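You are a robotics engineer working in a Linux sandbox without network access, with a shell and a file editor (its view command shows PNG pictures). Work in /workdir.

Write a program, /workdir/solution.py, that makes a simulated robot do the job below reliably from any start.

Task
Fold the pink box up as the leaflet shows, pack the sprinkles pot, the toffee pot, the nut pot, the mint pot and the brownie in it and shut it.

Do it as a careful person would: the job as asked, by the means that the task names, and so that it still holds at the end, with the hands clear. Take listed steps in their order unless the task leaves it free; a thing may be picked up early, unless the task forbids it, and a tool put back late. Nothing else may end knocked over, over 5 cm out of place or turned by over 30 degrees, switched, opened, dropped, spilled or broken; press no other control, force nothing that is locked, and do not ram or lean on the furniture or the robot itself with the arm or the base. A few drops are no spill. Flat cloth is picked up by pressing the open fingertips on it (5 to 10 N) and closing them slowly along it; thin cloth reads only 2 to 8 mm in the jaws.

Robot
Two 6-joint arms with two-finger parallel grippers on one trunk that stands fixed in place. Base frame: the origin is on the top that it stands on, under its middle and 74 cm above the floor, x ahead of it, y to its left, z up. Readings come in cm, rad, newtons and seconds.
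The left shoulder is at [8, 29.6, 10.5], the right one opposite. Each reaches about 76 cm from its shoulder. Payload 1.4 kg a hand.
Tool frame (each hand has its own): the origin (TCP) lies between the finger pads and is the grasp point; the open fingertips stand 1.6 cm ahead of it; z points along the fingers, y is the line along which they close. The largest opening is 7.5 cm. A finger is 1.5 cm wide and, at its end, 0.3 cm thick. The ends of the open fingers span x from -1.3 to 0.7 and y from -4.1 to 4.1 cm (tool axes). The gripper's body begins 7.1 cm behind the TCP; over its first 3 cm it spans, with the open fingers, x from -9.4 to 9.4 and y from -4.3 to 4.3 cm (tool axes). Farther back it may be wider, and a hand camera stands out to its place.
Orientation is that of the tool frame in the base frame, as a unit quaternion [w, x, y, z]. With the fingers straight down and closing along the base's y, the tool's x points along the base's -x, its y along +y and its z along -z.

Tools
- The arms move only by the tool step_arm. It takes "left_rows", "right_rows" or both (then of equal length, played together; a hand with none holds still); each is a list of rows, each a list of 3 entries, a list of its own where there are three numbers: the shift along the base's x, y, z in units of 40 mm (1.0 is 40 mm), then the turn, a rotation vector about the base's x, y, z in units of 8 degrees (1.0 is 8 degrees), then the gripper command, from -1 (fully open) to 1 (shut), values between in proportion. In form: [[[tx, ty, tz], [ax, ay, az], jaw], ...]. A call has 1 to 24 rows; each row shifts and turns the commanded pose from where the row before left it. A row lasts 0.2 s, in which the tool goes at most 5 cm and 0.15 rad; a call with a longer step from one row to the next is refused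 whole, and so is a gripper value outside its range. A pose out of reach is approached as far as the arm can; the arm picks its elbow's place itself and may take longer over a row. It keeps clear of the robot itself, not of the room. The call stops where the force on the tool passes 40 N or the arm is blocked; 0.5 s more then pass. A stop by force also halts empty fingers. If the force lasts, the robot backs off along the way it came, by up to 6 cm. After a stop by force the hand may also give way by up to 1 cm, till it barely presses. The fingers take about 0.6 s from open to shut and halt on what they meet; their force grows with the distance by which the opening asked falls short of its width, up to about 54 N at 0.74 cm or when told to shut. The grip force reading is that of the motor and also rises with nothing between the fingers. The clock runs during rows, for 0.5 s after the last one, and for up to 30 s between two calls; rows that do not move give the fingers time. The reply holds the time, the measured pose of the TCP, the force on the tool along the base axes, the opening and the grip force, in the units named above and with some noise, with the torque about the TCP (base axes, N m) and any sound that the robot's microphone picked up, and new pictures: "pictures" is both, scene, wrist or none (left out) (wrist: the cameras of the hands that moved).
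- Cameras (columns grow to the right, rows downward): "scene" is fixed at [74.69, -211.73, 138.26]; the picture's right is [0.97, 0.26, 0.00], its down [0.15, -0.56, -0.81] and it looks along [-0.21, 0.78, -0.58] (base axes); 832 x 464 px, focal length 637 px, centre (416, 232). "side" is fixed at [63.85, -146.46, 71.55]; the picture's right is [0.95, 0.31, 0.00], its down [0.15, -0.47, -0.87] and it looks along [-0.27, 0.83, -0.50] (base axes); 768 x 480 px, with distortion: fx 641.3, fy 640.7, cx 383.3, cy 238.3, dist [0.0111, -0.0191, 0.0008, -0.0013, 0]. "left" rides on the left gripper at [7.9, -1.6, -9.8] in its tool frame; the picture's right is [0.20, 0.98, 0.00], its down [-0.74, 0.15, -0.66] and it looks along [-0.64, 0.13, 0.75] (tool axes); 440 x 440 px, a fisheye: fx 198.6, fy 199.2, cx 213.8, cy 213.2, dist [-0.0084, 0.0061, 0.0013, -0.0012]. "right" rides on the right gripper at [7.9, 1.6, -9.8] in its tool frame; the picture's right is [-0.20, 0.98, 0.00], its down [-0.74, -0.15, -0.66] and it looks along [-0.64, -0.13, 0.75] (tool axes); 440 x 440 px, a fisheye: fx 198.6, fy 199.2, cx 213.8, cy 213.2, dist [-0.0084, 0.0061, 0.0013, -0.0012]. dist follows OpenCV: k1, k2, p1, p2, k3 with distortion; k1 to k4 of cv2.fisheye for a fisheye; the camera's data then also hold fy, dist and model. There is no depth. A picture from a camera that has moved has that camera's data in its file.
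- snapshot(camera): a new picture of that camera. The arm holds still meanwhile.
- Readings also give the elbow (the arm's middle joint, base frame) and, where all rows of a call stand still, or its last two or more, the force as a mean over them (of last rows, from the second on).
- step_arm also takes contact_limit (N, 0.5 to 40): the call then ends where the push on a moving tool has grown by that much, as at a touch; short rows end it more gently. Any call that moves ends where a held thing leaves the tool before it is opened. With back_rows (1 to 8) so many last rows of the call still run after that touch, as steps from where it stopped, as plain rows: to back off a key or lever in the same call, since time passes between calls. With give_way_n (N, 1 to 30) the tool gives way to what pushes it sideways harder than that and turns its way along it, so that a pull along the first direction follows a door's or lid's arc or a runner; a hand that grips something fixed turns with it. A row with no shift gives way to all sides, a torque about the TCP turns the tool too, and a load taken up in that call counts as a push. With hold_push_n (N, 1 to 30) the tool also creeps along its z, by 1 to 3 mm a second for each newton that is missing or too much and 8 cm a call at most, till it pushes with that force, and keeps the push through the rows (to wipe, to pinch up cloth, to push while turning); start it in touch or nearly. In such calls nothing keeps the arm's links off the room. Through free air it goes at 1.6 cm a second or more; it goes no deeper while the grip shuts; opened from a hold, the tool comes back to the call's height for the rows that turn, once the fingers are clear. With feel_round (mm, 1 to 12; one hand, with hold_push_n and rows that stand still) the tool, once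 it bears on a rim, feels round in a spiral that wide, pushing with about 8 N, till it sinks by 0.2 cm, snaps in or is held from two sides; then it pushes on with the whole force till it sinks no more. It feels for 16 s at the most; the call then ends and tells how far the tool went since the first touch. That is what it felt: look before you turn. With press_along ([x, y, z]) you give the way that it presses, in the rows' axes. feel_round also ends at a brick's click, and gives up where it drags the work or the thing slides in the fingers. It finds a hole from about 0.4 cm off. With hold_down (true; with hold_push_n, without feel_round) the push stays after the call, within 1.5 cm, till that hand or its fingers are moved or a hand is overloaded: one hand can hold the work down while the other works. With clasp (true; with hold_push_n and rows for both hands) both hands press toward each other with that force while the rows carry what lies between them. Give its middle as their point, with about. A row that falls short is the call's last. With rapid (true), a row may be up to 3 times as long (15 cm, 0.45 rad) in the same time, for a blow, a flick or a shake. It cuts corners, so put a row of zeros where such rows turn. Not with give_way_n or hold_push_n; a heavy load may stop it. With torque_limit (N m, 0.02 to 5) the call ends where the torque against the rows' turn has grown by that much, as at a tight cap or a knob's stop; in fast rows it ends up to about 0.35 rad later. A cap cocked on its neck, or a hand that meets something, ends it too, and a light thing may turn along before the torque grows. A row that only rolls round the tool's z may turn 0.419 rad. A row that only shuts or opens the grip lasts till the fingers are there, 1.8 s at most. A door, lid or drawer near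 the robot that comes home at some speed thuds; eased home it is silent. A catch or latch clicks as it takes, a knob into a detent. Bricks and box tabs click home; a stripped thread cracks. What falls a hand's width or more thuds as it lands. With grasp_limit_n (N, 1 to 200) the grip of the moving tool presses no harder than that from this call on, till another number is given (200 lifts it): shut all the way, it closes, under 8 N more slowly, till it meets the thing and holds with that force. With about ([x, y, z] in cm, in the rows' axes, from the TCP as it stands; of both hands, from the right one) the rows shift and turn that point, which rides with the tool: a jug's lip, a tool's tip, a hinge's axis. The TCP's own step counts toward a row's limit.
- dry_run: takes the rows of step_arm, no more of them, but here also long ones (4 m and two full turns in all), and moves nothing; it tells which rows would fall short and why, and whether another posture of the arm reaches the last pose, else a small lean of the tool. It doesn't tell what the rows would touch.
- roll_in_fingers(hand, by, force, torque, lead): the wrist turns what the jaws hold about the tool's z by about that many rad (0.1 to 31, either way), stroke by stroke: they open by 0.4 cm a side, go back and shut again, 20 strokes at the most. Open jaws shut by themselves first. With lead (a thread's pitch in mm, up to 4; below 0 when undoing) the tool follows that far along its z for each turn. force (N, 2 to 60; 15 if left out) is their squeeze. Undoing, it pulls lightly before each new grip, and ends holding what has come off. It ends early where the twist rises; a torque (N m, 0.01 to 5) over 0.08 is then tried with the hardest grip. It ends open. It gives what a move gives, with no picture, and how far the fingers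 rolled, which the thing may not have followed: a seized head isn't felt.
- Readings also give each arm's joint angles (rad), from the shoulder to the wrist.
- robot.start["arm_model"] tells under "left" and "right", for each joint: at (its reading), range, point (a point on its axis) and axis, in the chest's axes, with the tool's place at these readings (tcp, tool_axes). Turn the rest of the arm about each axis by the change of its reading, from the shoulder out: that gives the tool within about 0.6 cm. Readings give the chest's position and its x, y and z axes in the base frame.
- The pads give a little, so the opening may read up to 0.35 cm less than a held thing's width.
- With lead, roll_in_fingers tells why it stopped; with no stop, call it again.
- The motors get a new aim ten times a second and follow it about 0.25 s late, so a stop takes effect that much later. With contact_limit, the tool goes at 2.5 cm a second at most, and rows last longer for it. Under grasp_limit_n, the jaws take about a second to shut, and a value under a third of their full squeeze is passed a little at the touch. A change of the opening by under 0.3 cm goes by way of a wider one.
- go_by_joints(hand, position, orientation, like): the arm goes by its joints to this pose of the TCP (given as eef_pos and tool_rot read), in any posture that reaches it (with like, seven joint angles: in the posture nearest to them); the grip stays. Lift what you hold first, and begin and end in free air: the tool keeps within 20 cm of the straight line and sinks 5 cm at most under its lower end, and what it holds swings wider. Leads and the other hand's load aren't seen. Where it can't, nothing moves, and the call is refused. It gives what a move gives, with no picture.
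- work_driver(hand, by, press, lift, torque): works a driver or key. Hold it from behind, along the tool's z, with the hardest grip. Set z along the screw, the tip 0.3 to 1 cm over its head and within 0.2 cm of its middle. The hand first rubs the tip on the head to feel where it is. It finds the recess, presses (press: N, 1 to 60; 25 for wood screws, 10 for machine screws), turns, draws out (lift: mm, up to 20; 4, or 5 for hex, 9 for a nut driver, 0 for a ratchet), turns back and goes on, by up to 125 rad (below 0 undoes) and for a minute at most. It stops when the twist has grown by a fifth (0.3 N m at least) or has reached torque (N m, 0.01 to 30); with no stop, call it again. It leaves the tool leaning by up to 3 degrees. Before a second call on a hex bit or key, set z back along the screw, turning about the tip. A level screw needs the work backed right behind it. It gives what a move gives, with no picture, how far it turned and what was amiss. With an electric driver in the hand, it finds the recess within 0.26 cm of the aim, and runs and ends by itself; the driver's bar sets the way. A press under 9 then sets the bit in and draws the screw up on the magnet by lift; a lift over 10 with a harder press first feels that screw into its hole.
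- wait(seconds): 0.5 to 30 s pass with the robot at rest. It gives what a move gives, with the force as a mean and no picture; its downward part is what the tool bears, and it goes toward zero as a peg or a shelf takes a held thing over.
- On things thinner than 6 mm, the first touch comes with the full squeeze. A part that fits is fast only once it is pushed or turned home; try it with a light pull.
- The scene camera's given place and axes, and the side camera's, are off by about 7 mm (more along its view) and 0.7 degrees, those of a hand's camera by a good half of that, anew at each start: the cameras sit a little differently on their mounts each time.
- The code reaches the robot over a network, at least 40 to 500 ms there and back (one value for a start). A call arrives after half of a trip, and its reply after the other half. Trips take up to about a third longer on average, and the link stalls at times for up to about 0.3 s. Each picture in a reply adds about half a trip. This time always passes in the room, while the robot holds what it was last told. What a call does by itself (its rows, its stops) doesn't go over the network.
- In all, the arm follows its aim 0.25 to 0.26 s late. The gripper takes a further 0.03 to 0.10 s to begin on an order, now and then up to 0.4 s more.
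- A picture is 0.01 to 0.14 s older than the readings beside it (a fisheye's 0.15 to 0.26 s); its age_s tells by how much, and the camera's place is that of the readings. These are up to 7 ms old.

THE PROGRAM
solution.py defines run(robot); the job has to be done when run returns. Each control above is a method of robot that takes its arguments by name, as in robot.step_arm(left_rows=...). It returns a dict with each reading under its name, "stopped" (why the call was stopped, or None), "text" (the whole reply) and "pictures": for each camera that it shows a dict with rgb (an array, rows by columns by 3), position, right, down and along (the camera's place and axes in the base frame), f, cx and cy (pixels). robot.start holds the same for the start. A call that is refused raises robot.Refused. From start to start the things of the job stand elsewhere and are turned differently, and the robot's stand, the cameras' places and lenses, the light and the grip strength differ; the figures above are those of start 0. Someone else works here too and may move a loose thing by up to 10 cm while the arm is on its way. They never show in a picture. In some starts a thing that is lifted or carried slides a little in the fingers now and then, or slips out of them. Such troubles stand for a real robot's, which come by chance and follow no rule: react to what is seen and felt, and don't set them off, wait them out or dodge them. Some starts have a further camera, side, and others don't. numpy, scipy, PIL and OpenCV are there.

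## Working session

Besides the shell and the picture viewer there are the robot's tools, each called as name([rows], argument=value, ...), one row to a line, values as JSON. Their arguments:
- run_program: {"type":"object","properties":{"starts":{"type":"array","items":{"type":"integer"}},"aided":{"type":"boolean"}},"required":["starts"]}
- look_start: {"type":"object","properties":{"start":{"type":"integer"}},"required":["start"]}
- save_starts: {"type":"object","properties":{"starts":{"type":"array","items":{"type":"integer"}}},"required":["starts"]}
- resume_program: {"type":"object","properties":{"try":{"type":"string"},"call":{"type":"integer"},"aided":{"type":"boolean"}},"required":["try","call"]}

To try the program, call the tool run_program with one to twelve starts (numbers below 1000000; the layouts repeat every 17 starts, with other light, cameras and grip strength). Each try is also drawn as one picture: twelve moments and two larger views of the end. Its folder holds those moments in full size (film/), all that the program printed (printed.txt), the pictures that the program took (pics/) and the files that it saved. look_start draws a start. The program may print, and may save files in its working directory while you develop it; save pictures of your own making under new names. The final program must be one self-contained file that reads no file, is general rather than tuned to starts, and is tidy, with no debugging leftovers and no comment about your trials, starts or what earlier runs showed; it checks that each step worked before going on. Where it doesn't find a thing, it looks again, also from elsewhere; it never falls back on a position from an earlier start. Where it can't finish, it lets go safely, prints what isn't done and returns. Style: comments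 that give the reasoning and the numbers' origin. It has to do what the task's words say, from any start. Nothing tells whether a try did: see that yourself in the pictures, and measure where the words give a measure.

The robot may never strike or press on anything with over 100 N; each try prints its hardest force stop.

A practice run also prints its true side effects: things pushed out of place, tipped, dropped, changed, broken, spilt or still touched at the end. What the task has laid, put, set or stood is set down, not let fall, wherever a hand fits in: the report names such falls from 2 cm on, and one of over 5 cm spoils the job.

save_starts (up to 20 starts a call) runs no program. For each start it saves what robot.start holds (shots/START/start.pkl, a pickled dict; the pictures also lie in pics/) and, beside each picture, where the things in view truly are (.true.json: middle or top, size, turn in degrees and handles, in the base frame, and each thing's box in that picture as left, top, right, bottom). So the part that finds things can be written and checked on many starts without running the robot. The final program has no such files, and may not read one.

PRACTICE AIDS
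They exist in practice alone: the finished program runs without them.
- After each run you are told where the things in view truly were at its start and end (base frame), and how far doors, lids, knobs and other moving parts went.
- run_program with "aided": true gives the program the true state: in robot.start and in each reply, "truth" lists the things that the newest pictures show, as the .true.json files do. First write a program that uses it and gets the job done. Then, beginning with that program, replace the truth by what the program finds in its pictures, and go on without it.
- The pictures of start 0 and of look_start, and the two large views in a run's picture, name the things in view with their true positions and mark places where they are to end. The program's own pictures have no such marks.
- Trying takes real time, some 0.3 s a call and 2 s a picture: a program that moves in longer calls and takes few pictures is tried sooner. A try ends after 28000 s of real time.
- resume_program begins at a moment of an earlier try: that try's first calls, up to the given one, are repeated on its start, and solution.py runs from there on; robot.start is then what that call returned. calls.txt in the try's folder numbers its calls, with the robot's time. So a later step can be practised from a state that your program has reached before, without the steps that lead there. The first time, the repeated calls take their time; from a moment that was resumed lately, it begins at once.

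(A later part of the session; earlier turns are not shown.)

```bash
cd /workdir && cat src/50_job.py src/40_lid.py
```

```text
# ---------------------------------------------------------------- the job
def get_clear(h):
    """Let go, and lift both hands off whatever they touch."""
    for hand in (h.other, h):
        hand.read(hand.reply)
        if lowest(*hand.pose()) < 9:
            hand.go(*hand.pose(), min(7.5, hand.opening + 1.3), rest=1, grasp_limit_n=200, may_stop=True)
            # Along the fingers, unless the other arm is in the way.
            if hand.withdraw(3, 7, may_stop=True): hand.withdraw(0, 7, may_stop=True)
    if radius(h.other.pose()[0]) > 32: h.other.draw_in()


def attempt(h, step, *more, **options):
    """Whether a step ran to its end. If not, the hands are clear again."""
    try:
        step(h, *more, **options)
        return True
    except Stopped as why:
        print(f'FAILED {step.__name__} was stopped: {why}'); PEEK(h); get_clear(h)
        return False


def work(h, name, steps, good, least, y, z=11.0, moved=(1.0, 2.0), **unsure):
    """Do one step (function and arguments) after the other and look, till this crease rests at a good angle. Less than the least will not do."""
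    for step in steps:
        if h.angles[name] > good: return
        attempt(h, *step); look(h, y, z, moved, **unsure)
    if h.angles[name] < least: raise GiveUp(f'the crease {name} rests at only {h.angles[name]:.0f} degrees')


def bring(h, goal, via=None, y=-2, **options):
    """Slide the box to this place."""
    for _ in range(4):
        if stands(h, goal): return
        attempt(h, carry, between(h.box(), via, 3) + between(via, goal) if via else between(h.box(), goal), **options); via = None
        look(h, y, 11.5, (1.5, 3), **{wall: (h.angles[wall],) for wall in ('sideL', 'sideR') if h.angles['inner'] < 45})
    if not stands(h, goal, 4): raise GiveUp('the box cannot be moved')


def side_walls(h):
    look(h, -4, 9); to = walls_place(h)
    # The ear that lies about 36 cm from the shoulder is the easier to reach; it is the handle that takes the blank to its place.
    def trouble(ear): return abs(radius(ear) - 36) + 2 * max(0, 13 - h.off_leaflet(ear))
    first = min((-1, 1), key=lambda side: trouble(h.at(side * 11, -12, 0)))
    for side in (first, -first):
        wall, ear = 'side' + 'LR'[side > 0], 'earF' + 'LR'[side > 0]
        # The table's height is known only to a few mm, so the pinch is varied till it takes.
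        for press, lean in ((5, -3), (9, -4), (5, -3.5), (0, -3)) * 3:
            if h.angles[wall] > 15: break
            if h.angles[ear] > 15:
                attempt(h, lift_side, side, h.box() if stands(h, to) else to)
                look(h, -4, 9, **{wall: (26, 10, 0), ear: (h.angles[ear],)})
            else:
                attempt(h, pinch_ear, side, press, lean); unsure = {ear: (20, 5, 35)}
                if not locate(h, [glance(h, side * 6, -9, 9, over=6)], (1, 2), **unsure): look(h, -4, 9, **unsure)
        if h.angles[wall] < 15: raise GiveUp('a side wall cannot be lifted')
    for side, n in ((-1, 'L'), (1, 'R')):
        work(h, 'side' + n, [(fold_side, side)] * 3, 64, 58, -2, **{'side' + n: (80, 50, 25), 'earF' + n: (-2, 15), 'earB' + n: (-2,)})


def ears(h):
    names = {'ear' + 'FB'[end > 0] + 'LR'[side > 0]: (side, end) for end in (1, -1) for side in (-1, 1)}
    def fold_ears(h):
        hold_down(h.other, h, 2, 28)
        for ear, (side, end) in names.items():
            for _ in range(2):
                if h.angles[ear] > 78: break
                fold_ear(h, side, end, 178); wall = 'side' + ear[-1]
                look(h, end * 2 - 4, **{ear: (95, 60, 30, 0), wall: (h.angles[wall],)})
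        let_go(h.other)
    for _ in range(3):
        bring(h, EARS)
        if not attempt(h, fold_ears): look(h, -4, moved=(1.5, 3), **{ear: (h.angles[ear], 95, 50) for ear in names})
        if min(h.angles[ear] for ear in names) > 72: return
    raise GiveUp('an ear does not stay folded in')


def tilt_front(h):
    to = place(52, -2 - crowding(h), 37)
    carry(h, between(h.box(), to, 3), [tipped(to, -9.15, a) for a in (10, 20, 30, 46)], [tipped(to, -9.15, a) for a in (30, 15, 0)], spots=(-5.5,), depth=3.5)


def roll(h):
    g = h.other; call_helper(g, h, 6, 8); hold = SideHold(g)
    h.study([glance(h, -2, -13, 13, 60, over=11)], (0.5, 1), sideR=(70,))
    square_side(h, -1)
    roll_front(h, hold)
    h.expect(1.5, front=90, top=85, inner=95, sideL=89, sideR=89, earFL=90, earFR=90)
    if not seat_tabs(h): raise Stopped('the tabs do not click home')
    g.withdraw(4, 5, 4); g.draw_in(15, 24)
    h.expect(0.3, front=89.5, top=89, inner=91, sideL=89.5, sideR=89.5, earFL=90, earFR=90)


def front_wall(h):
    work(h, 'front', [(tilt_front,)] * 3, 9, 6, -4, 11, (1.5, 4), sideL=(72,), sideR=(72,), front=(15, 0))
    bring(h, FRONT, y=-6); SAVE('roll', h, h.other)
    if not attempt(h, roll): raise GiveUp('the front wall cannot be rolled over')
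    look(h, -2, moved=(1.5, 3))


def tilt_lid(h):
    via, far = place(68, -8, 45), far_place(h); way = between(h.box(), far) if stands(h, far, 6) else between(h.box(), via) + between(via, far)
    carry(h, way, *tilt_back(far, 67), spots=(-3, -1, -5), depth=3.3)


def lid_edges(h):
    bring(h, EARS)
    work(h, 'back', [(tilt_lid,)] * 3, 12, 9, 20, 15, (1.5, 3), back=(18, 30, 0), lid=(0,)); SAVE('far', h, h.other)
    # The flap is finished first, since the hand that flattens it would meet an upright wing.
    for names in (['flap'], ['wingL', 'wingR']):
        for name in names:
            if not stands(h, far_place(h), 4): bring(h, far_place(h), y=18)
            work(h, name, [(fold_edge, name)] * 3, 45, 40, 24, 14, **{name: (64, 30, 0)}, back=(15,), lid=(0,))
        for name in names:
            spots = ((0, 0), (3, 0), (-3, 0)) if name == 'flap' else ((0, 23), (0, 26))
            # Only a flap that rests short of square holds the lid by its friction, so it is pressed down by degrees.
            peaks, good = ((157, 161, 165), 83.5) if name == 'flap' else ((171,) * 3, 90)
            work(h, name, [(flatten, name, spots, peak) for peak in peaks], good, 78, 24, 14, **{name: (88, 70)}, back=(15,))


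def shut_lid(h):
    SAVE('close', h, h.other, things=[])
    g = h.other; call_helper(g, h, 3, 12); start = g.angles['back'] + g.angles['lid']
    for _ in range(3):
        attempt(h, shut, start)
        if is_shut(h): return
    raise GiveUp('the lid does not stay shut')


def whole_job(h):
    things = park(h); SAVE('parked', h, h.other, things=things)
    side_walls(h); SAVE('sides', h, h.other)
    ears(h); SAVE('ears', h, h.other)
    front_wall(h); SAVE('tray', h, h.other)
    lid_edges(h); SAVE('edges', h, h.other)
    bring(h, CLOSE, place(74, -3, 42), 2, spots=(0.6,)); SAVE('there', h, h.other)
    pack(h, things)
    shut_lid(h)
    print('DONE')


# ---------------------------------------------------------------- the lid
def far_place(h):
    """Where the lid is worked: far out, with the lid toward the shoulder."""
    return place(78, -11 - 0.9 * crowding(h), 48)


def tilt_back(box, degrees):
    """Steps that stand the tray up on its back wall by so much, and put it down again."""
    # With the crease off the table only the lid's end bears on it, and the pads can hold the small torque.
    up = [tipped(box, 9.15, -a) for a in np.linspace(0, degrees, 10)]
    up = [(c + min(1.2, 0.4 * k) * Z, B) for k, (c, B) in enumerate(up)]
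    return [up[1:], up[-2::-1]]


def fold_edge(h, name):
    """Clamp a wing or the flap while the lid stands off the table, take the lid down and fold it over."""
    at, axis = axis_of(name); out = np.cross(Z, axis); flat = dict(back=0, lid=0)
    first, tops = (max(40, h.angles['back'] + h.angles['lid'] + 20), (124,)) if name == 'flap' else (32, (140, 130, 120))
    def pose(grip, a): return h.on('lid', *astride(name, *grip, a, a, CARD), **flat)
    def path(top, *grip):
        crease = at + grip[0] * axis
        lift = h.on('lid', crease, np.eye(3))[0] - h.at(crease)
        q, Q = pose(grip, first); normal = h.dir(rot(axis, first) @ Z)
        edge = h.on(name, crease + WIDTH[name[:4]] * out - CARD / 2 * Z, Q)[0]
        start = q + lift; start = start + normal * ((edge - start) @ normal - 0.6 + gap / 2) + 0.3 * Q[:, 2]
        return [(start - 4 * Q[:, 2], Q), (start, Q), (q + lift, Q)] + [pose(grip, a) for a in np.linspace(first + 25, top, 8)]
    gap = 4.5; spots = (0, 3, -3) if name == 'flap' else (24 * axis[1], 22 * axis[1], 26 * axis[1])
    grips = [(top, along, pitch, cam) for top in tops for along in spots for pitch in (0, 15, -15, 25, -25, 33, -33, 40, -40) for cam in (1, -1)]
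    others = h.card([n for n in ('flap', 'wingL', 'wingR') if n != name], **flat)
    grip = grips[best(h, [path(*g) for g in grips], others)]; top = grip[0]; print('plan', grip)
    before, start, shut, *way = path(*grip)
    h.travel(*before, gap, over=9, grasp_limit_n=200); h.settle(before[0] + before[1][:, 2], before[1], within=0.2)
    h.go(*start, speed=1.5, trimmed=True)
    h.move([((start[0] + shut[0]) / 2, start[1], 2.2), (*shut, 0)], speed=0.5, rest=2, grasp_limit_n=40, trimmed=True)
    h.move([(*w, 0) for w in way], turn=6, trimmed=True); PEEK(h)
    h.move([(*w, 0) for w in way[-2:0:-1]], turn=6, trimmed=True)
    h.go(None, None, 3, grasp_limit_n=200, trimmed=True); h.withdraw(6, 4)


# ---------------------------------------------------------------- packing
# The brownie stands in the middle, corners toward the walls, and the pots round it, 1 cm from it and from the wings' and the flap's way.
# The seat with the least room for a slanted hand comes first.
SEATS = {'brownie': ((0, 0.2),), 'pot': ((-4.1, 4.3), (4.1, 4.3), (-4.1, -3.9), (4.1, -3.9))}


def in_box(h, thing):
    c, B = h.box(); return (B.T @ (thing.p - c))[:2]


def seated(h, thing, seats):
    """Whether a thing stands on one of these seats and out of the lid's way: the flap swings in to y = -7.3 and the wings to x = 7.8."""
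    x, y = in_box(h, thing)
    return abs(x) < 5.5 and y > -5.0 and any(math.dist((x, y), seat) < 2.3 for seat in SEATS[thing.kind] if seat in seats)


def take_stock(h):
    """Where the five things are: in the box, or else on the table."""
    views = look(h, 0, 12); things = spot(h, views, h.at(0, 0, 0), 9, KIT); print('   stock', [(t.kind, in_box(h, t), round(t.score, 2)) for t in things])
    return things if len(things) == 5 else survey(h, views)[0]


def put_in(h, thing, things, seat, failures):
    """What stands far out can be held only at a slant. If the hand does not fit into the box like that, it sets the thing down nearer first."""
    def goals():
        places = [(h.at(*seat, 0), bearing(h.dir(1, 1, 0)) if thing.kind == 'brownie' else None, 0)]
        nearer = [p for p in STAGING if min(np.linalg.norm(p - o.p) for o in things) > 8]
        return places + [(p, None, 0.85) for p in nearer[:1] if radius(thing.p) > 47]
    move_thing(h, thing, things, goals, failures, 9.5)
    if not floor_at(h, thing.p): move_thing(h, thing, things, goals, failures, 9.5)


def pack(h, things):
    """Set the things on their seats, till a look into the box shows all of them there."""
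    def free_seat():
        # The seat with the most room round it; of free ones, the first.
        pots = [in_box(h, o) for o in things if o is not thing and o.kind == 'pot']
        return max(SEATS[thing.kind], key=lambda seat: min([6.5] + [math.dist(seat, p) for p in pots]))
    # The seats on which the hand has set something down: what has only fallen into the box is taken up again.
    served = set()
    for failures in range(6):
        # What lies in the box comes first, as it may be in the way; then the brownie, then the nearest pot.
        for thing in sorted((t for t in things if not seated(h, t, served)), key=lambda t: (not floor_at(h, t.p), t.kind == 'pot', radius(t.p))):
            seat = free_seat(); served.discard(seat)
            if not attempt(h, put_in, thing, things, seat, failures): break
            served.add(seat)
        things = take_stock(h)
        if all(seated(h, t, served) for t in things): return
    raise GiveUp('the things cannot all be packed')


# ---------------------------------------------------------------- shutting the lid
CLOSE = place(47.3, -3.5, 33)


def behind_lid(g, up, off=0.0):
    """The shut fingers against the outside of the lid, which stands at this angle to the table. At first its end rests on their back."""
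    lid = max(min(10, (up - 18) / 3), up - 90)
    reach, pitch = np.interp(up, (12, 30, 90, 120, 170), (14.8, 14.2, 10, 9, 9.5)), np.interp(up, (30, 55, 130, 170), (33, 22, 22, 38))
    point, A = g.on('lid', (np.interp(up, (30, 90), (-5.5, -3)), 14.28 + reach, -off), np.eye(3), back=up - lid, lid=lid)
    ahead = rot(Z, np.interp(up, (50, 120), (-20, -8))) @ outward(point)
    R = frame(rot(np.cross(Z, ahead), pitch) @ ahead, -Z) @ rot(Z, 90)
    rim = (FINGERS - TIP * Z) @ R.T @ A
    return point - rim[rim[:, 1] + reach < 17.3, 2].max() * A[:, 2] - TIP * R[:, 2], R, 0


def astride_front(h, depth, gap, lean):
    """The jaws astride the front wall, the inner finger's tip so far below its top; with a gap to spare, they stand evenly round it."""
    t = math.radians(lean); spare = max(0, gap * math.cos(t) - 0.97 - depth * math.tan(t))
    return across(h, -8.33 + depth * math.tan(t) + spare / 2, 5.45 - depth, gap, lean, pitch=24)


def shut(h, start):
    """The other hand pushes the lid over from this angle, while this one holds the box and then makes a ramp that leads the flap in."""
    g = h.other; g.expect(back=h.angles['back'], lid=h.angles['lid'])
    p, R, _ = behind_lid(g, start, 0.5); g.travel(p - 4 * R[:, 2], R, 0, grasp_limit_n=200)
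    h.study([glance(h, -2, -11, 11, 60)], (0.5, 1))
    q, Q, gap = astride_front(h, 2.2, 3.2, 0); h.travel(q + 5 * Z, Q, gap, grasp_limit_n=200)
    if not h.descend(q, Q, (3.2, 1.5, 0)): raise Stopped('the jaws do not get astride the front wall')
    h.go(None, None, 0, rest=2, grasp_limit_n=35, trimmed=True); PEEK(h)
    q, Q = h.pose(); c, B = h.box(); h.put((c + B[:, 1] * ((q - c) @ B[:, 1] + 8.81), B))
    g.read(h.reply); g.settle(p - 3 * R[:, 2], R, within=0.2); g.go(p, R, speed=1.2, trimmed=True)
    g.move([behind_lid(g, up) for up in (*np.linspace(start, 40, 5), *range(50, 111, 10), 118)], speed=1.2, turn=4, trimmed=True); PEEK(h)
    h.read(g.reply); h.go(None, None, 1.5, grasp_limit_n=200, trimmed=True)
    h.track([astride_front(h, *w) for w in ((1.0, 1.5, 0), (0.7, 1.5, 12), (0.5, 1.5, 22), (0.5, 1.5, 26))], speed=0.6, turn=4); PEEK(h)
    g.read(h.reply); g.press([behind_lid(g, up) for up in (130, 140)], speed=1.2, turn=4)
    g.track([behind_lid(g, up) for up in (150, 155, 160, 165, 170, 173)], most=15, speed=0.6); PEEK(h)
    h.read(g.reply); h.withdraw(5, 2)
    g.track([behind_lid(g, up) for up in (177, 180, 183, 186)], speed=0.6); PEEK(h)
    p, R = g.pose(); g.go(p + 1.5 * Z, R, speed=0.3); g.go(p + 5 * Z, R, speed=1)
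    g.draw_in()


def is_shut(h):
    """An open lid stands too steep to be seen from above, but it leaves the things in sight."""
    view = glance(h, -2, -11, 11, 60)
    if len(spot(h, [view], h.at(0, 0, 0), 9, KIT)) > 1:
        h.expect(5, back=42, lid=45)
        return False
    look(h, 0, 13, (1.5, 3), lid=(90, 75), back=(88,))
    return h.angles['back'] + h.angles['lid'] > 175
```

```bash
cd /workdir && cat src/27_things.py src/28_fallen.py src/35_pick.py; cat dev/e80.py; ls runs/080_start89 runs/080_start89/pics
```

```text
# ---------------------------------------------------------------- finding the things to pack
HEIGHT, SIZE = {'pot': 2.7, 'brownie': 2.4}, {'pot': 4.6, 'brownie': 5.0}


class Thing:
    def __init__(s, kind, p, turn=0.0, score=0.0, axis=Z):
        s.kind, s.p, s.turn, s.score, s.axis = kind, p * [1, 1, 0], turn, score, axis

    def apart(s, other): return np.linalg.norm(s.p - other.p)

    def __repr__(s): return f'{s.kind}({.707*(s.p[0]-s.p[1]):.1f},{.707*(s.p[0]+s.p[1]):.1f},{s.turn:.0f}|{s.score:.2f})' + (f'{s.axis}' if s.axis[2] < 0.9 else '')


def outline(kind):
    """Points on the rim of a thing's white part, with their normals: a pot's round lid, or the 4.7 x 1.7 cm band on the brownie."""
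    if kind == 'pot':
        normals = np.array([heading(a) for a in range(0, 360, 20)])
        return 2.3 * normals, normals
    rim = [((u, 0.85 * k, 0), k * Y) for u in (-1.8, -0.6, 0.6, 1.8) for k in (-1, 1)]
    rim += [((2.35 * k, v, 0), k * X) for v in (-0.3, 0.3) for k in (-1, 1)]
    return np.array([r[0] for r in rim]), np.array([r[1] for r in rim])


def colours(v, uv):
    """The logarithms of red, green and blue at these pixels."""
    return np.moveaxis(np.log(sample(cv2.GaussianBlur(v.rgb.astype(np.float32), (0, 0), 0.6), uv) + 8), 2, 0)


def whiteness(r, g, b):
    """Wood is poor in blue, and the card's pink is taken off."""
    return b - 2 * np.maximum(r + b - 2 * g - 0.12, 0)


def trust(v, P, uv):
    """A view counts by its pixels per cm at these points, and no more from 5 on."""
    d = P - v.p; sharp = np.clip(v.f[0] * -d[..., 2] / np.sum(d * d, -1) / 5, 0, 1) ** 2
    return (sample(v.open, uv) * sharp * (d @ v.R[:, 2] > 0)).astype(np.float32)


def open_ground(h, P):
    """Whether these points are off the leaflet, the mast and the arms' feet."""
    feet = np.min([np.hypot(P[..., 0] - x, P[..., 1] - y) for x, y in ((0, 0), (6, 30), (6, -30))], 0)
    return (feet > 9) & (h.off_leaflet(P * [1, 1, 0]) > 1.5)


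def likeness(h, views, kind, centre, half, step, turns, blur):
    """For each turn, and each place of a grid: how much of that rim is whiter within than without (1: all of it)."""
    pad = int(4.5 / step); P = ground(centre, half + pad * step, step, HEIGHT[kind]); n = len(P) - 2 * pad
    total, weight = np.zeros((2, len(turns), n, n), np.float32); rim, normals = outline(kind)
    def shifted(points): return [np.s_[i:i + n, j:j + n] for i, j, _ in pad + np.round(points / step).astype(int)]
    def square(cm): return np.ones((int(cm / 2 / step) * 2 + 1,) * 2)
    for v in views:
        uv = v.project(P); seen = trust(v, P, uv)
        r, g, b = colours(v, uv)
        # Closing over 0.7 cm wipes out the print.
        white, red = [cv2.morphologyEx(a, cv2.MORPH_CLOSE, square(0.7)) for a in (whiteness(r, g, b), r)]
        # Unlike the leaflet's drawings, a thing has mostly wood or card round it, and the brownie has dark sides.
        wood = ((r + g - 2 * b > h.grey + 0.15) | (r + b - 2 * g > 0.17)).astype(np.float32)
        likely = np.minimum(1, sum(wood[a] for a in shifted(4.3 * outline('pot')[1])) / 9)
        if kind == 'brownie': likely *= np.clip(red - cv2.erode(np.where(seen > 0, red, 9), square(7)), 0, 1)[pad:-pad, pad:-pad]
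        for k, turn in enumerate(turns):
            for pair in zip(rim - blur * normals, rim + blur * normals):
                a, b = shifted(pair @ rot(Z, turn).T); w = np.minimum(seen[a], seen[b])
                total[k] += w * likely * np.tanh((white[a] - white[b]) / 0.2); weight[k] += w
    P = P[pad:-pad, pad:-pad]
    return total / (weight + 0.04 * len(rim)) * open_ground(h, P), P


def spot(h, views, centre, half, most, least=0.72):
    """The things within so many cm of a place, the likeliest first; most: how many of each kind there may be."""
    turns = {'pot': np.array([0]), 'brownie': np.arange(0, 180, 15)}
    maps = {kind: likeness(h, views, kind, centre, half, 0.3, turns[kind], 0.5) for kind in most}

    def share_out(kinds):
        found, free = [], 1
        for kind in kinds:
            for _ in range(most[kind]):
                score, P = maps[kind][0] * free, maps[kind][1]
                if score.max() < least: break
                k, i, j = np.unravel_index(score.argmax(), score.shape)
                found.append(Thing(kind, P[i, j], turns[kind][k], score.max()))
                free = free * (np.linalg.norm(P - P[i, j], axis=-1) > 4)
        return found

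    # With a glint on it the brownie looks like a pot, so each kind gets the first choice once.
    found = max(share_out(list(most)), share_out(list(most)[::-1]), key=lambda things: sum(t.score - least for t in things))
    for t in found:
        near = t.turn + np.arange(-12, 13, 4 if t.kind == 'brownie' else 30)
        fine, P = likeness(h, views, t.kind, t.p, 0.7, 0.07, near, 0.25)
        weight = np.maximum(fine - fine.max() + 0.03, 0)
        t.p = np.einsum('kij,ijc->c', weight, P) / weight.sum() * [1, 1, 0]
        t.turn = weight.sum((1, 2)) @ near / weight.sum()
    return sorted(found, key=lambda t: -t.score)


def find_leaflet(h, views):
    """Lay the leaflet's foot and the lower part of its ends where paper borders on wood. It is 42 cm wide."""
    def on_board(along, up): return along, 0.5 * up, up
    us, ends = np.linspace(-20, 20, 15), [(k, z) for k in (-1, 1) for z in (1, 2, 3, 4, 5)]
    within = [on_board(u, z) for u in us for z in (0.5, 1.2)] + [on_board(20.2 * k, z) for k, z in ends]
    without = [(u, -d, 0) for u in us for d in (0.5, 1.5)] + [on_board(21.6 * k, z) for k, z in ends]
    paper = [(np.where((v.yellow < h.grey + 0.18) & (v.rose < 0.12), 1, -1) * v.open).astype(np.float32) for v in views]
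    foot, axes, _ = h.leaflet; sign = np.repeat([1, -1], len(within)); found = []
    feet = foot + np.array([(a, b, 0) for a in np.arange(-14, 14, 0.7) for b in np.arange(-2, 14, 0.7)]) @ axes.T
    for turn in range(-12, 13, 2):
        P = feet[:, None] + np.array(within + without) @ (rot(Z, turn) @ axes).T
        score = sum((sample(m, v.project(P)) * ((P - v.p) @ v.R[:, 2] > 0)) @ sign for v, m in zip(views, paper))
        found.append((score.max(), feet[score.argmax()], rot(Z, turn) @ axes))
    score, foot, axes = max(found, key=lambda f: f[0]); print('   leaflet', round(score), foot @ table(1, 0), foot @ table(0, 1), bearing(axes[:, 0]))
    if score > len(within): h.leaflet = foot, axes, 21.3


def bare(h, views, p, things):
    """Whether some view shows wood all over the room that a thing and the open jaws take here."""
    P = ground(p, 4.5, 0.5).reshape(-1, 3); P = P[np.linalg.norm(P - p, axis=1) < 4.6]; wood = np.zeros(len(P), bool)
    for v in views:
        uv = v.project(P); seen = (sample(v.open, uv) > 0.99) & ((P - v.p) @ v.R[:, 2] > 0)
        wood |= seen & ((sample(v.yellow, uv) > h.grey + 0.18) | (sample(v.rose, uv) > 0.15))
    for t in things: wood |= np.linalg.norm(P - t.p, axis=1) < 6
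    return wood.all()


# ---------------------------------------------------------------- a pot that has fallen
def middle_height(axis):
    """How high a pot's middle is when it touches the table with its axis (toward the lid) like this. The tub's foot is 3.8 cm wide."""
    level = math.hypot(*axis[:2])
    return max(1.9 * level + 1.35 * axis[2], 2.3 * level - 0.85 * axis[2], 2.3 * level - 1.35 * axis[2])


def pot_hits(eye, rays, places, axis):
    """For a pot at each of these places: which rays meet its lid first, and which its tub."""
    o = eye - places - middle_height(axis) * Z
    up, rise = (o @ axis)[:, None], rays @ axis + 1e-9
    a, b, c = 1 - rise ** 2 + 1e-9, o @ rays.T - up * rise, (o * o).sum(1)[:, None] - up ** 2

    def entry(r, low, high):
        root, s, t = np.sqrt(np.maximum(b * b - a * (c - r * r), 0)), (low - up) / rise, (high - up) / rise
        near, far = np.maximum((-b - root) / a, np.minimum(s, t)), np.minimum((root - b) / a, np.maximum(s, t))
        return np.where(near < far, near, np.inf)

    lid, tub = entry(2.3, 0.85, 1.35), entry(2.0, -1.35, 0.85)
    return lid < tub, tub < lid


def white_round(h, v, p, others):
    """Rays round this place that meet nothing known, and how white they show it: 0 as the ground, 1 as the whitest."""
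    A = frame(p + 2 * Z - v.p, v.R[:, 0]); P = p + 2 * Z + ground((0, 0), 5.5, 0.2) @ A.T
    rays = (P - v.p) / np.linalg.norm(P - v.p, axis=-1, keepdims=True); uv = v.project(P)
    white = cv2.morphologyEx(whiteness(*colours(v, uv)), cv2.MORPH_CLOSE, np.ones((3, 3)))
    keep = (sample(v.open, uv) > 0.99) & (rays @ v.R[:, 2] > 0) & (h.off_leaflet(v.p - rays * v.p[2] / rays[..., 2:]) > 0.5)
    for other in others: keep &= np.linalg.norm(np.cross(rays, other.p + 2.4 * Z - v.p), axis=-1) > 2.8
    if keep[18:38, 18:38].mean() < 0.7: return None
    low, top = np.percentile(white[keep], (60, 99.3))
    return rays[keep], np.clip((white[keep] - low - 0.1) / max(0.3, top - low - 0.1), 0, 1)


def lay_pot(h, views, p, others):
    """The pot near this place, upright, upside down or on its side, whose lid overlaps best with what is white in the nearest views."""
    seen = [(v.p, white_round(h, v, p, others)) for v in sorted(views, key=lambda v: np.linalg.norm(v.p - p))]
    seen = [(eye, *patch) for eye, patch in seen if patch][:4]

    def best_place(axis, centre, half, step):
        places = ground(centre, half, step).reshape(-1, 3); both, either = np.zeros(len(places)), np.ones(len(places))
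        for eye, rays, white in seen:
            # One tub is nearly as white as its lid, so the tub counts neither way.
            lid, tub = pot_hits(eye, rays, places, axis)
            both += lid @ white; either += lid.sum(1) + ~(lid | tub) @ white
        return Thing('pot', places[np.argmax(both / either)], 0.0, np.max(both / either), axis)

    # On its side, the taper lifts the axis by 10 degrees.
    axes = [Z, -Z] + [unit(heading(a) + 0.18 * Z) for a in range(0, 360, 20)]
    rough = sorted((best_place(axis, p, 2.4, 0.4) for axis in axes), key=lambda t: -t.score)[:4]
    return max((best_place(rot(Z, turn) @ t.axis, t.p, 0.45, 0.15) for t in rough for turn in (-7, 0, 7)), key=lambda t: t.score)


def white_spots(h, views, others, most=6):
    """The places within reach, away from these things, where something of a pot's size is whiter than its ground."""
    P = ground(SHOULDER, 66, 0.4, 2.0); total = weight = 0
    for v in views:
        uv = v.project(P); seen = trust(v, P, uv)
        spots = cv2.morphologyEx(whiteness(*colours(v, uv)), cv2.MORPH_TOPHAT, np.ones((15, 15)))
        total, weight = total + seen * np.clip(spots - 0.25, 0, 0.4), weight + seen
    score = cv2.GaussianBlur(total / (weight + 0.04), (0, 0), 3) * open_ground(h, P) * (np.linalg.norm(P - SHOULDER, axis=-1) < 66)
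    places = [t.p for t in others]
    for _ in range(most):
        free = np.min([np.linalg.norm(P - p, axis=-1) for p in places], 0) > 4.3
        places.append(P.reshape(-1, 3)[(score * free).argmax()] * [1, 1, 0])
    return places[len(others):]

# ---------------------------------------------------------------- moving the things
KIT = {'pot': 4, 'brownie': 1}
# Radius, bearing, height and tilt of the views that cover the table.
SURVEY = ((25, -40, 13, 10), (42, -40, 14, 28), (44, -20, 14, 30), (36, -2, 14, 26), (27, 30, 14, 20), (31, 70, 14, 24))
SQUEEZE = {'pot': 12, 'brownie': 8}
# Places 42 cm from the shoulder and in front of the box, where the hand can lean any way.
STAGING = table(69, -11), table(67, -2)


def aside(p):
    """Whether this place is in one of the two patches, left and right of the leaflet, that the box never sweeps."""
    s, n = p @ table(1, 0), p @ table(0, 1)
    return s < 17 and n > 17.5 or s > 65.5 and n > 11 or s > 77.5 and n > 5.5


def survey(h, views=()):
    """All five things, and the views that show them. If one is missing, the hand looks from other places too."""
    views = list(views)
    for aside_by, higher in ((0, 0), (-11, 3), (9, 6)):
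        views += [overhead(h, r, b + aside_by, z + higher, tilt) for r, b, z, tilt in SURVEY]
        if h.leaflet[2] > 25: find_leaflet(h, views)
        things = spot(h, views, (35, -30), 56, KIT); print('   survey', things)
        if len(things) == 5: return things, views
    raise GiveUp('not all five things are to be seen')


def jaws(camera, pitch):
    """Fingers down and the camera toward this bearing; then the tips swung away from it."""
    return rot(np.cross(Z, heading(camera)), pitch) @ frame(-Z, heading(camera))


def holding(h, thing, R):
    """The TCP's place when the pads, 1.1 cm from their tips, lie just under the thing's top."""
    return thing.p + Z * (floor_at(h, thing.p) + HEIGHT[thing.kind] - 0.65) - 0.5 * R[:, 2]


def off_thing(P, thing):
    """How far points are from a thing, beside it or over it."""
    d = (P - thing.p) @ rot(Z, thing.turn)
    beside = np.hypot(d[:, 0], d[:, 1]) if thing.kind == 'pot' else np.abs(d[:, :2]).max(1)
    return np.maximum(beside - SIZE[thing.kind] / 2, d[:, 2] - HEIGHT[thing.kind] - CARD)


# The hand from below, every 1.5 cm or so: the fingers' roots, the body with its rail, the camera and its stalk.
UNDERSIDE = np.array([(x, y, -7.1) for x in np.linspace(-9.4, 2, 8) for y in np.linspace(-4.3, 4.3, 7)]
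                     + [(x, y, -9) for x in np.linspace(3, 10, 6) for y in (-1, 0.5, 2, 4)]
                     + [(x, y, z) for z in (-4.5, -6) for x in (0.65 * z - 1.7, 0.3 * z, 1.3) for y in (-5, -3, 3, 5)])


def in_the_way(h, thing, things):
    """Functions that tell how far points are from the other things, the box and the mast, which the robot keeps 6 cm off."""
    return [lambda P, o=o: off_thing(P, o) for o in things if o is not thing] + [h.off_card(), lambda P: np.hypot(P[:, 0], P[:, 1]) - 6]


def jaw_room(h, p, R, gap, obstacles):
    """How much room the hand has at this pose and on its way down to it: 0 is none and 1 enough."""
    P = p + np.vstack([FINGERS + np.sign(FINGERS * Y) * gap / 2, UNDERSIDE]) @ R.T
    free = min([h.off_leaflet(P).min() / 2, (p + BODY @ R.T)[:, 2].min()] + [off(P).min() for off in obstacles]
               + [min(h.off_other(q, Q, 2) / 3, h.off_leaflet(q + SKIN @ Q.T).min() / 1.2) for q, Q in ((p, R), hover(p, R, 8))])
    # With the elbow nearly straight, the wrist's friction swings the tips by a centimetre.
    stretched = max(0, FOREARM_BEND + 0.65 - joints(p + 2 * Z, R)[0][2])
    # The last centimetre of room is worth less than the first.
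    free = np.interp(free, (-9, 0, 0.7, 1.6), (-9, 0, 0.75, 1))
    return min(free, margin(p, R) / 0.1, margin(p + 3 * Z, R) / 0.1) - stretched


def best_jaws(h, thing, pitch, gap, obstacles, liked=0):
    """The way to stand the jaws round a thing that leaves the most room, and that room."""
    home = bearing(SHOULDER - thing.p)
    rolls = range(-100, 101, 10) if thing.kind == 'pot' else wrap(thing.turn - home, 90) + np.array([-90, 0, 90])
    def room(roll):
        R = jaws(home + roll, pitch)
        return jaw_room(h, holding(h, thing, R), R, gap, obstacles) - (0.003 if liked else 0.0007) * abs(roll - liked) - 0.003 * abs(pitch - 15), R
    return max(map(room, rolls), key=lambda r: r[0])


def refind(h, thing, things):
    """Look at a thing from close by; someone may have moved it. Returns whether it is in the picture."""
    view = h.view(); found = spot(h, [view], thing.p, 13, KIT); print('   refind', thing, found); seen, strays = [], []
    for new in found:
        known = min(things, key=new.apart)
        if new.apart(known) > 3.2:
            if new.score > 0.85: strays.append(new)
        elif known not in seen:
            # What stands where a known thing stood is that thing, even if a glint makes it look like the other kind.
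            if new.kind != known.kind: new = (spot(h, [view], new.p, 1.5, {known.kind: 1}, 0.5) + [known])[0]
            known.p, known.turn = new.p, new.turn; seen.append(known)
    if thing in seen: return True
    for new in sorted(strays, key=lambda new: (new.kind != thing.kind, new.apart(thing)))[:1]:
        for new in spot(h, [view], new.p, 1.5, {thing.kind: 1}):
            thing.p, thing.turn = new.p, new.turn
            return True
    return False


def floor_at(h, p):
    c, B = h.box(); return CARD if np.abs(B.T @ (p - c)).max() < 9 else 0.0


def move_thing(h, thing, things, goals, failures, over=5.5):
    """Pick a thing up and set it down; after a failure, with the jaws turned otherwise.
    goals() lists the places for it, each with its turn (None: any) and what it counts less than the first."""
    obstacles = in_the_way(h, thing, things)
    def plan(pitches):
        ways, places = [], goals()
        for pitch in pitches:
            a, R = best_jaws(h, thing, pitch, wide, obstacles, (0, 0, 60, -60)[failures % 4])
            for goal, turn, less in places:
                b, Q = best_jaws(h, Thing('pot' if turn is None else thing.kind, goal, turn or 0.0), pitch, loose, obstacles)
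                ways.append((min(a, b) + a + b - less, R, Q, goal, pitch, a, b, less))
        w = max(ways, key=lambda w: w[0]); print('   room', np.round(w[4:], 2))
        return w[1:5]
    loose = SIZE[thing.kind] + 0.8
    for _ in range(4):
        wide, was = SIZE[thing.kind] + (1.7 if floor_at(h, thing.p) else 2.2), thing.p
        R, _, _, pitch = plan(range(0, 55, 5)); h.travel(*hover(holding(h, thing, R), R, 7.5), 7.5, over=over, grasp_limit_n=200)
        if not refind(h, thing, things): raise Stopped(f'a {thing.kind} is not where it was')
        if np.linalg.norm(thing.p - was) < 1.5: break
    R, Q, goal, _ = plan((pitch - 5, pitch, pitch + 5)); p = holding(h, thing, R)
    # Stretched out, the arm stops up to 0.6 cm short of what its camera has shown.
    p = p + outward(p) * np.interp(radius(p), (40, 55), (0, 0.6))
    h.go(*hover(p, R, 6.5 if floor_at(h, thing.p) else 4.4), wide)
    if not h.descend(p, R, (2.8, 1.8, 0.9, 0), wide): raise Stopped(f'the jaws do not get down round a {thing.kind}')
    h.grip(SQUEEZE[thing.kind])
    if abs(h.opening - SIZE[thing.kind]) > 0.9: raise Stopped(f'the jaws have missed a {thing.kind}')
    high = (h.pose()[0] - p)[2]
    # Where something has got under it, it goes back to where it stood.
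    for place, Q in ((goal, Q), (thing.p, R)):
        thing.p, thing.turn, R = place, thing.turn + bearing(Q[:, 0]) - bearing(R[:, 0]), Q; p = holding(h, thing, Q) + high * Z
        h.travel(*hover(p, Q, over), over=over, clear=5, speed=2.5)
        # The last correction comes while it is still over the others.
        if h.descend(p, Q, [z for z in (7.3, 4.9, 3.2, 1.9, 0.9, 0) if z < over - 1]): break
    held = abs(h.opening - SIZE[thing.kind]) < 0.9
    h.go(None, None, loose, rest=1, grasp_limit_n=200, trimmed=True)
    h.move([(*hover(p, Q, over - 2), None), (*hover(p, Q, 8), 7.5)], speed=2, trimmed=True)
    if thing.p is not goal or not held or not refind(h, thing, things): raise Stopped(f'a {thing.kind} has not got to its place')


def turn_pot(h, pot, things):
    """Take a fallen pot across its diameter with the hand leaning one way, and set it down with the hand leaning the other way.
    That makes a quarter turn at most, so a pot that is upside down only gets onto its side."""
    obstacles, others = in_the_way(h, pot, things), [t for t in things if t is not pot]
    def pose(place, axis, R, spare=0.0):
        """The pads lie 0.5 cm off the middle, toward the end that leaves the fingertips more room over the table."""
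        return place + Z * (floor_at(h, place) + middle_height(axis) + spare) + math.copysign(0.5, pot.axis[2]) * axis - 0.6 * R[:, 2], R
    def room(p, R): return min(jaw_room(h, p, R, 6.6, obstacles), 3 * lowest(p, R), 0.75)
    def pick():
        fingers = [rot(heading(a), lean) @ -Z for lean in (2, 15, 30, 43) for a in range(0, 360, 20)]
        ways = [pose(pot.p, pot.axis, frame(z, k * pot.axis)) for z in fingers for k in (1, -1)]
        # The fingers should come from the lid's side, or else at least 30 degrees off the axis.
        return max(ways, key=lambda w: room(*w) - np.interp(w[1][:, 2] @ pot.axis, (-0.6, 0, 0.8, 0.9), (0, 0.5, 0.6, 1.2)))
    views = []
    for over in (9, 6):
        h.travel(*hover(*pick(), over), 7.5, over=over, grasp_limit_n=200); views.append(h.view())
        seen = lay_pot(h, views + pot.views, pot.p, others); pot.p, pot.axis = seen.p, seen.axis; print('   lay', seen)
        if pot.axis[2] > 0.9: return
    p, R = pick(); held = R.T @ pot.axis; between_them = math.degrees(math.acos(-held[2]))
    # Let go at a tilt of under 50 degrees, it rocks onto its foot.
    lean = min(44, between_them if between_them < 86 else between_them - 80)
    leans = [rot(Z, a) @ frame(-Z, X) @ rot(Y, math.copysign(lean, held[0])) for a in range(0, 360, 15)]
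    places = [q for q in (pot.p, *STAGING) if np.linalg.norm(h.card() * [1, 1, 0] - q, axis=1).min() > 5 and min(np.linalg.norm(t.p - q) for t in others) > 7]
    # If it stays on its side, it is best laid with the lid toward the shoulder.
    ways = [pose(q, Q @ held, Q, 0.15) for q in places or [pot.p] for Q in leans]
    q, Q = max(ways, key=lambda w: room(*w) - 0.2 * outward(w[0]) @ w[1] @ held); print('   turn', between_them, lean, room(p, R), room(q, Q), Q @ held)
    h.travel(*hover(p, R, 5.5), 6.8, over=5.5)
    if not h.descend(p, R, (4.5, 3.3, 1.8, 0.9, 0), 6.8): raise Stopped('the jaws do not get down round a fallen pot')
    h.grip(SQUEEZE['pot'])
    if abs(h.opening - 4.3) > 0.9: raise Stopped('the jaws have missed a fallen pot')
    h.travel(*hover(q, Q, 6.5), over=6.5, clear=5.5, speed=2.5); h.descend(q, Q, (3.2, 1.9, 0.9, 0))
    h.go(None, None, 6.6, rest=3, grasp_limit_n=200, trimmed=True); h.go(*hover(q, Q, 7), speed=2, trimmed=True)


def park(h):
    """Clear the table where the box is going to be worked."""
    things, views = survey(h)
    spots = [table(s, n) for s in np.arange(2, 86, 1.2) for n in np.arange(6, 26, 1.2)]
    spots = [p for p in spots if radius(p) < 62 and all(aside(p + table(*d)) for d in ((0.8, -0.8), (-0.8, -0.8))) and h.off_leaflet(p) > 5.5]
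    spots = [p for p in spots if min(h.off_other(*hover(p, upright(p, 15), z)) for z in (1, 8)) > 3 and bare(h, views, p, things)]; print('   spots', len(spots))
    def nearest_spot():
        # The open jaws need 1.8 cm between two things, and more at the brownie's corners.
        def crowded(p): return max([0] + [(6.4 if o.kind == thing.kind else 7.4) - np.linalg.norm(p - o.p) for o in things if o is not thing])
        if not spots or min(map(crowded, spots)) > 1: raise GiveUp('there is no room to set the things aside')
        # The fingers that fold the right front ear pass low over the corner of the patch.
        def cost(p): return radius(p) + 0.4 * np.linalg.norm(p - thing.p) + 40 * crowded(p) + 20 * (np.linalg.norm(p - table(67, 12)) < 6)
        return [(min(spots, key=cost), None, 0)]
    failures, done = 0, []
    while failures < 6:
        todo = sorted((t for t in things if not aside(t.p) and t not in done), key=lambda t: radius(t.p))
        if not todo: return things
        thing = todo[0]; done.append(thing)
        if not attempt(h, move_thing, thing, things, nearest_spot, failures): things, failures = survey(h)[0], failures + 1
    raise GiveUp('the things cannot be set aside')
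def POTS(h):
    h.robot.snapshot(camera='scene')
    print('   TRUE',[(n[:4],round(.707*(t['centre'][0]-t['centre'][1]),1),round(.707*(t['centre'][0]+t['centre'][1]),1),t['centre'][2],t['yaw'],t['tilt']) for n,t in h.robot.truth.items() if n.endswith(' pot')])
def KEEP(h,tag,views,things):
    if type(h.robot.robot).__name__!='Mock': pickle.dump(([{k:v for k,v in w.__dict__.items() if k not in('light','pink','rose','yellow')} for w in views],[(t.kind,t.p,t.turn,t.score,t.axis) for t in things],{n:t for n,t in h.robot.truth.items() if n.endswith(' pot') or n=='brownie'}),open(f'views_{tag}.pkl','wb'))
def job(robot):
    h=find_blank(Counted(robot)); things,views=survey(h); SAVE('parked',h,h.other,things=things)
    pots=sorted((t for t in things if t.kind=='pot'),key=lambda t:np.linalg.norm(t.p-table(68,-6)))[:1]
    L=lay_pot
    for k,pot in enumerate(pots):
        others=[t for t in things if t is not pot]
        for step in range(4):
            def fake(*a):
                t=L(*a); print('   real lay',t)
                if 'MOCK' in globals(): t.p=pot.p; t.axis=(Z,unit(heading(40)+.18*Z),-Z,unit(heading(-60)+.18*Z))[step]
                if step<2: t.axis=-Z if step==0 else t.axis*[-1,-1,1]
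                return t
            globals()['lay_pot']=fake; pot.views=views; t=fake(h,views,pot.p,others); pot.p,pot.axis=t.p,t.axis
            attempt(h,turn_pot,pot,things); pot.p=h.pose()[0]*[1,1,0]
            views=[overhead(h,r,b,z,tilt) for r,b,z,tilt in SURVEY[:4]]; POTS(h); KEEP(h,f'{k}{step}',views,things)
            print('   spot',spot(h,views,(35,-30),56,KIT,0.4))
            c=[L(h,views,p,others) for p in white_spots(h,views,others)]; print('   cands',c); b=max(c,key=lambda t:t.score)
            if b.score>0.3 and b.apart(pot)<15: pot.p=b.p
runs/080_start89:
calls.txt
film
film.png
fit004.jpg
fit006.jpg
fit008.jpg
fit010.jpg
fit012.jpg
fit014.jpg
fit016.jpg
log.txt
moves.pkl
pics
printed.txt
solution.py
state_parked.pkl
views_00.pkl
views_01.pkl
views_02.pkl
views_03.pkl

runs/080_start89/pics:
000_left.json
000_left.png
000_right.json
000_right.png
000_scene.json
000_scene.png
000_side.json
000_side.png
002_right.json
002_right.png
005_right.json
005_right.png
008_right.json
008_right.png
010_right.json
010_right.png
013_right.json
013_right.png
015_right.json
015_right.png
018_right.json
018_right.png
020_right.json
020_right.png
023_right.json
023_right.png
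026_right.json
026_right.png
028_right.json
028_right.png
031_right.json
031_right.png
033_right.json
033_right.png
036_right.json
036_right.png
040_right.json
040_right.png
043_right.json
043_right.png
067_right.json
067_right.png
070_right.json
070_right.png
072_right.json
072_right.png
075_right.json
075_right.png
076_scene.json
076_scene.png
079_right.json
079_right.png
081_right.json
081_right.png
100_right.json
100_right.png
103_right.json
103_right.png
105_right.json
105_right.png
107_right.json
107_right.png
108_scene.json
108_scene.png
112_right.json
112_right.png
114_right.json
114_right.png
117_right.json
117_right.png
119_right.json
119_right.png
121_right.json
121_right.png
123_right.json
123_right.png
125_scene.json
125_scene.png
129_right.json
129_right.png
131_right.json
131_right.png
133_right.json
133_right.png
136_right.json
136_right.png
138_right.json
138_right.png
140_right.json
140_right.png
141_scene.json
141_scene.png
```

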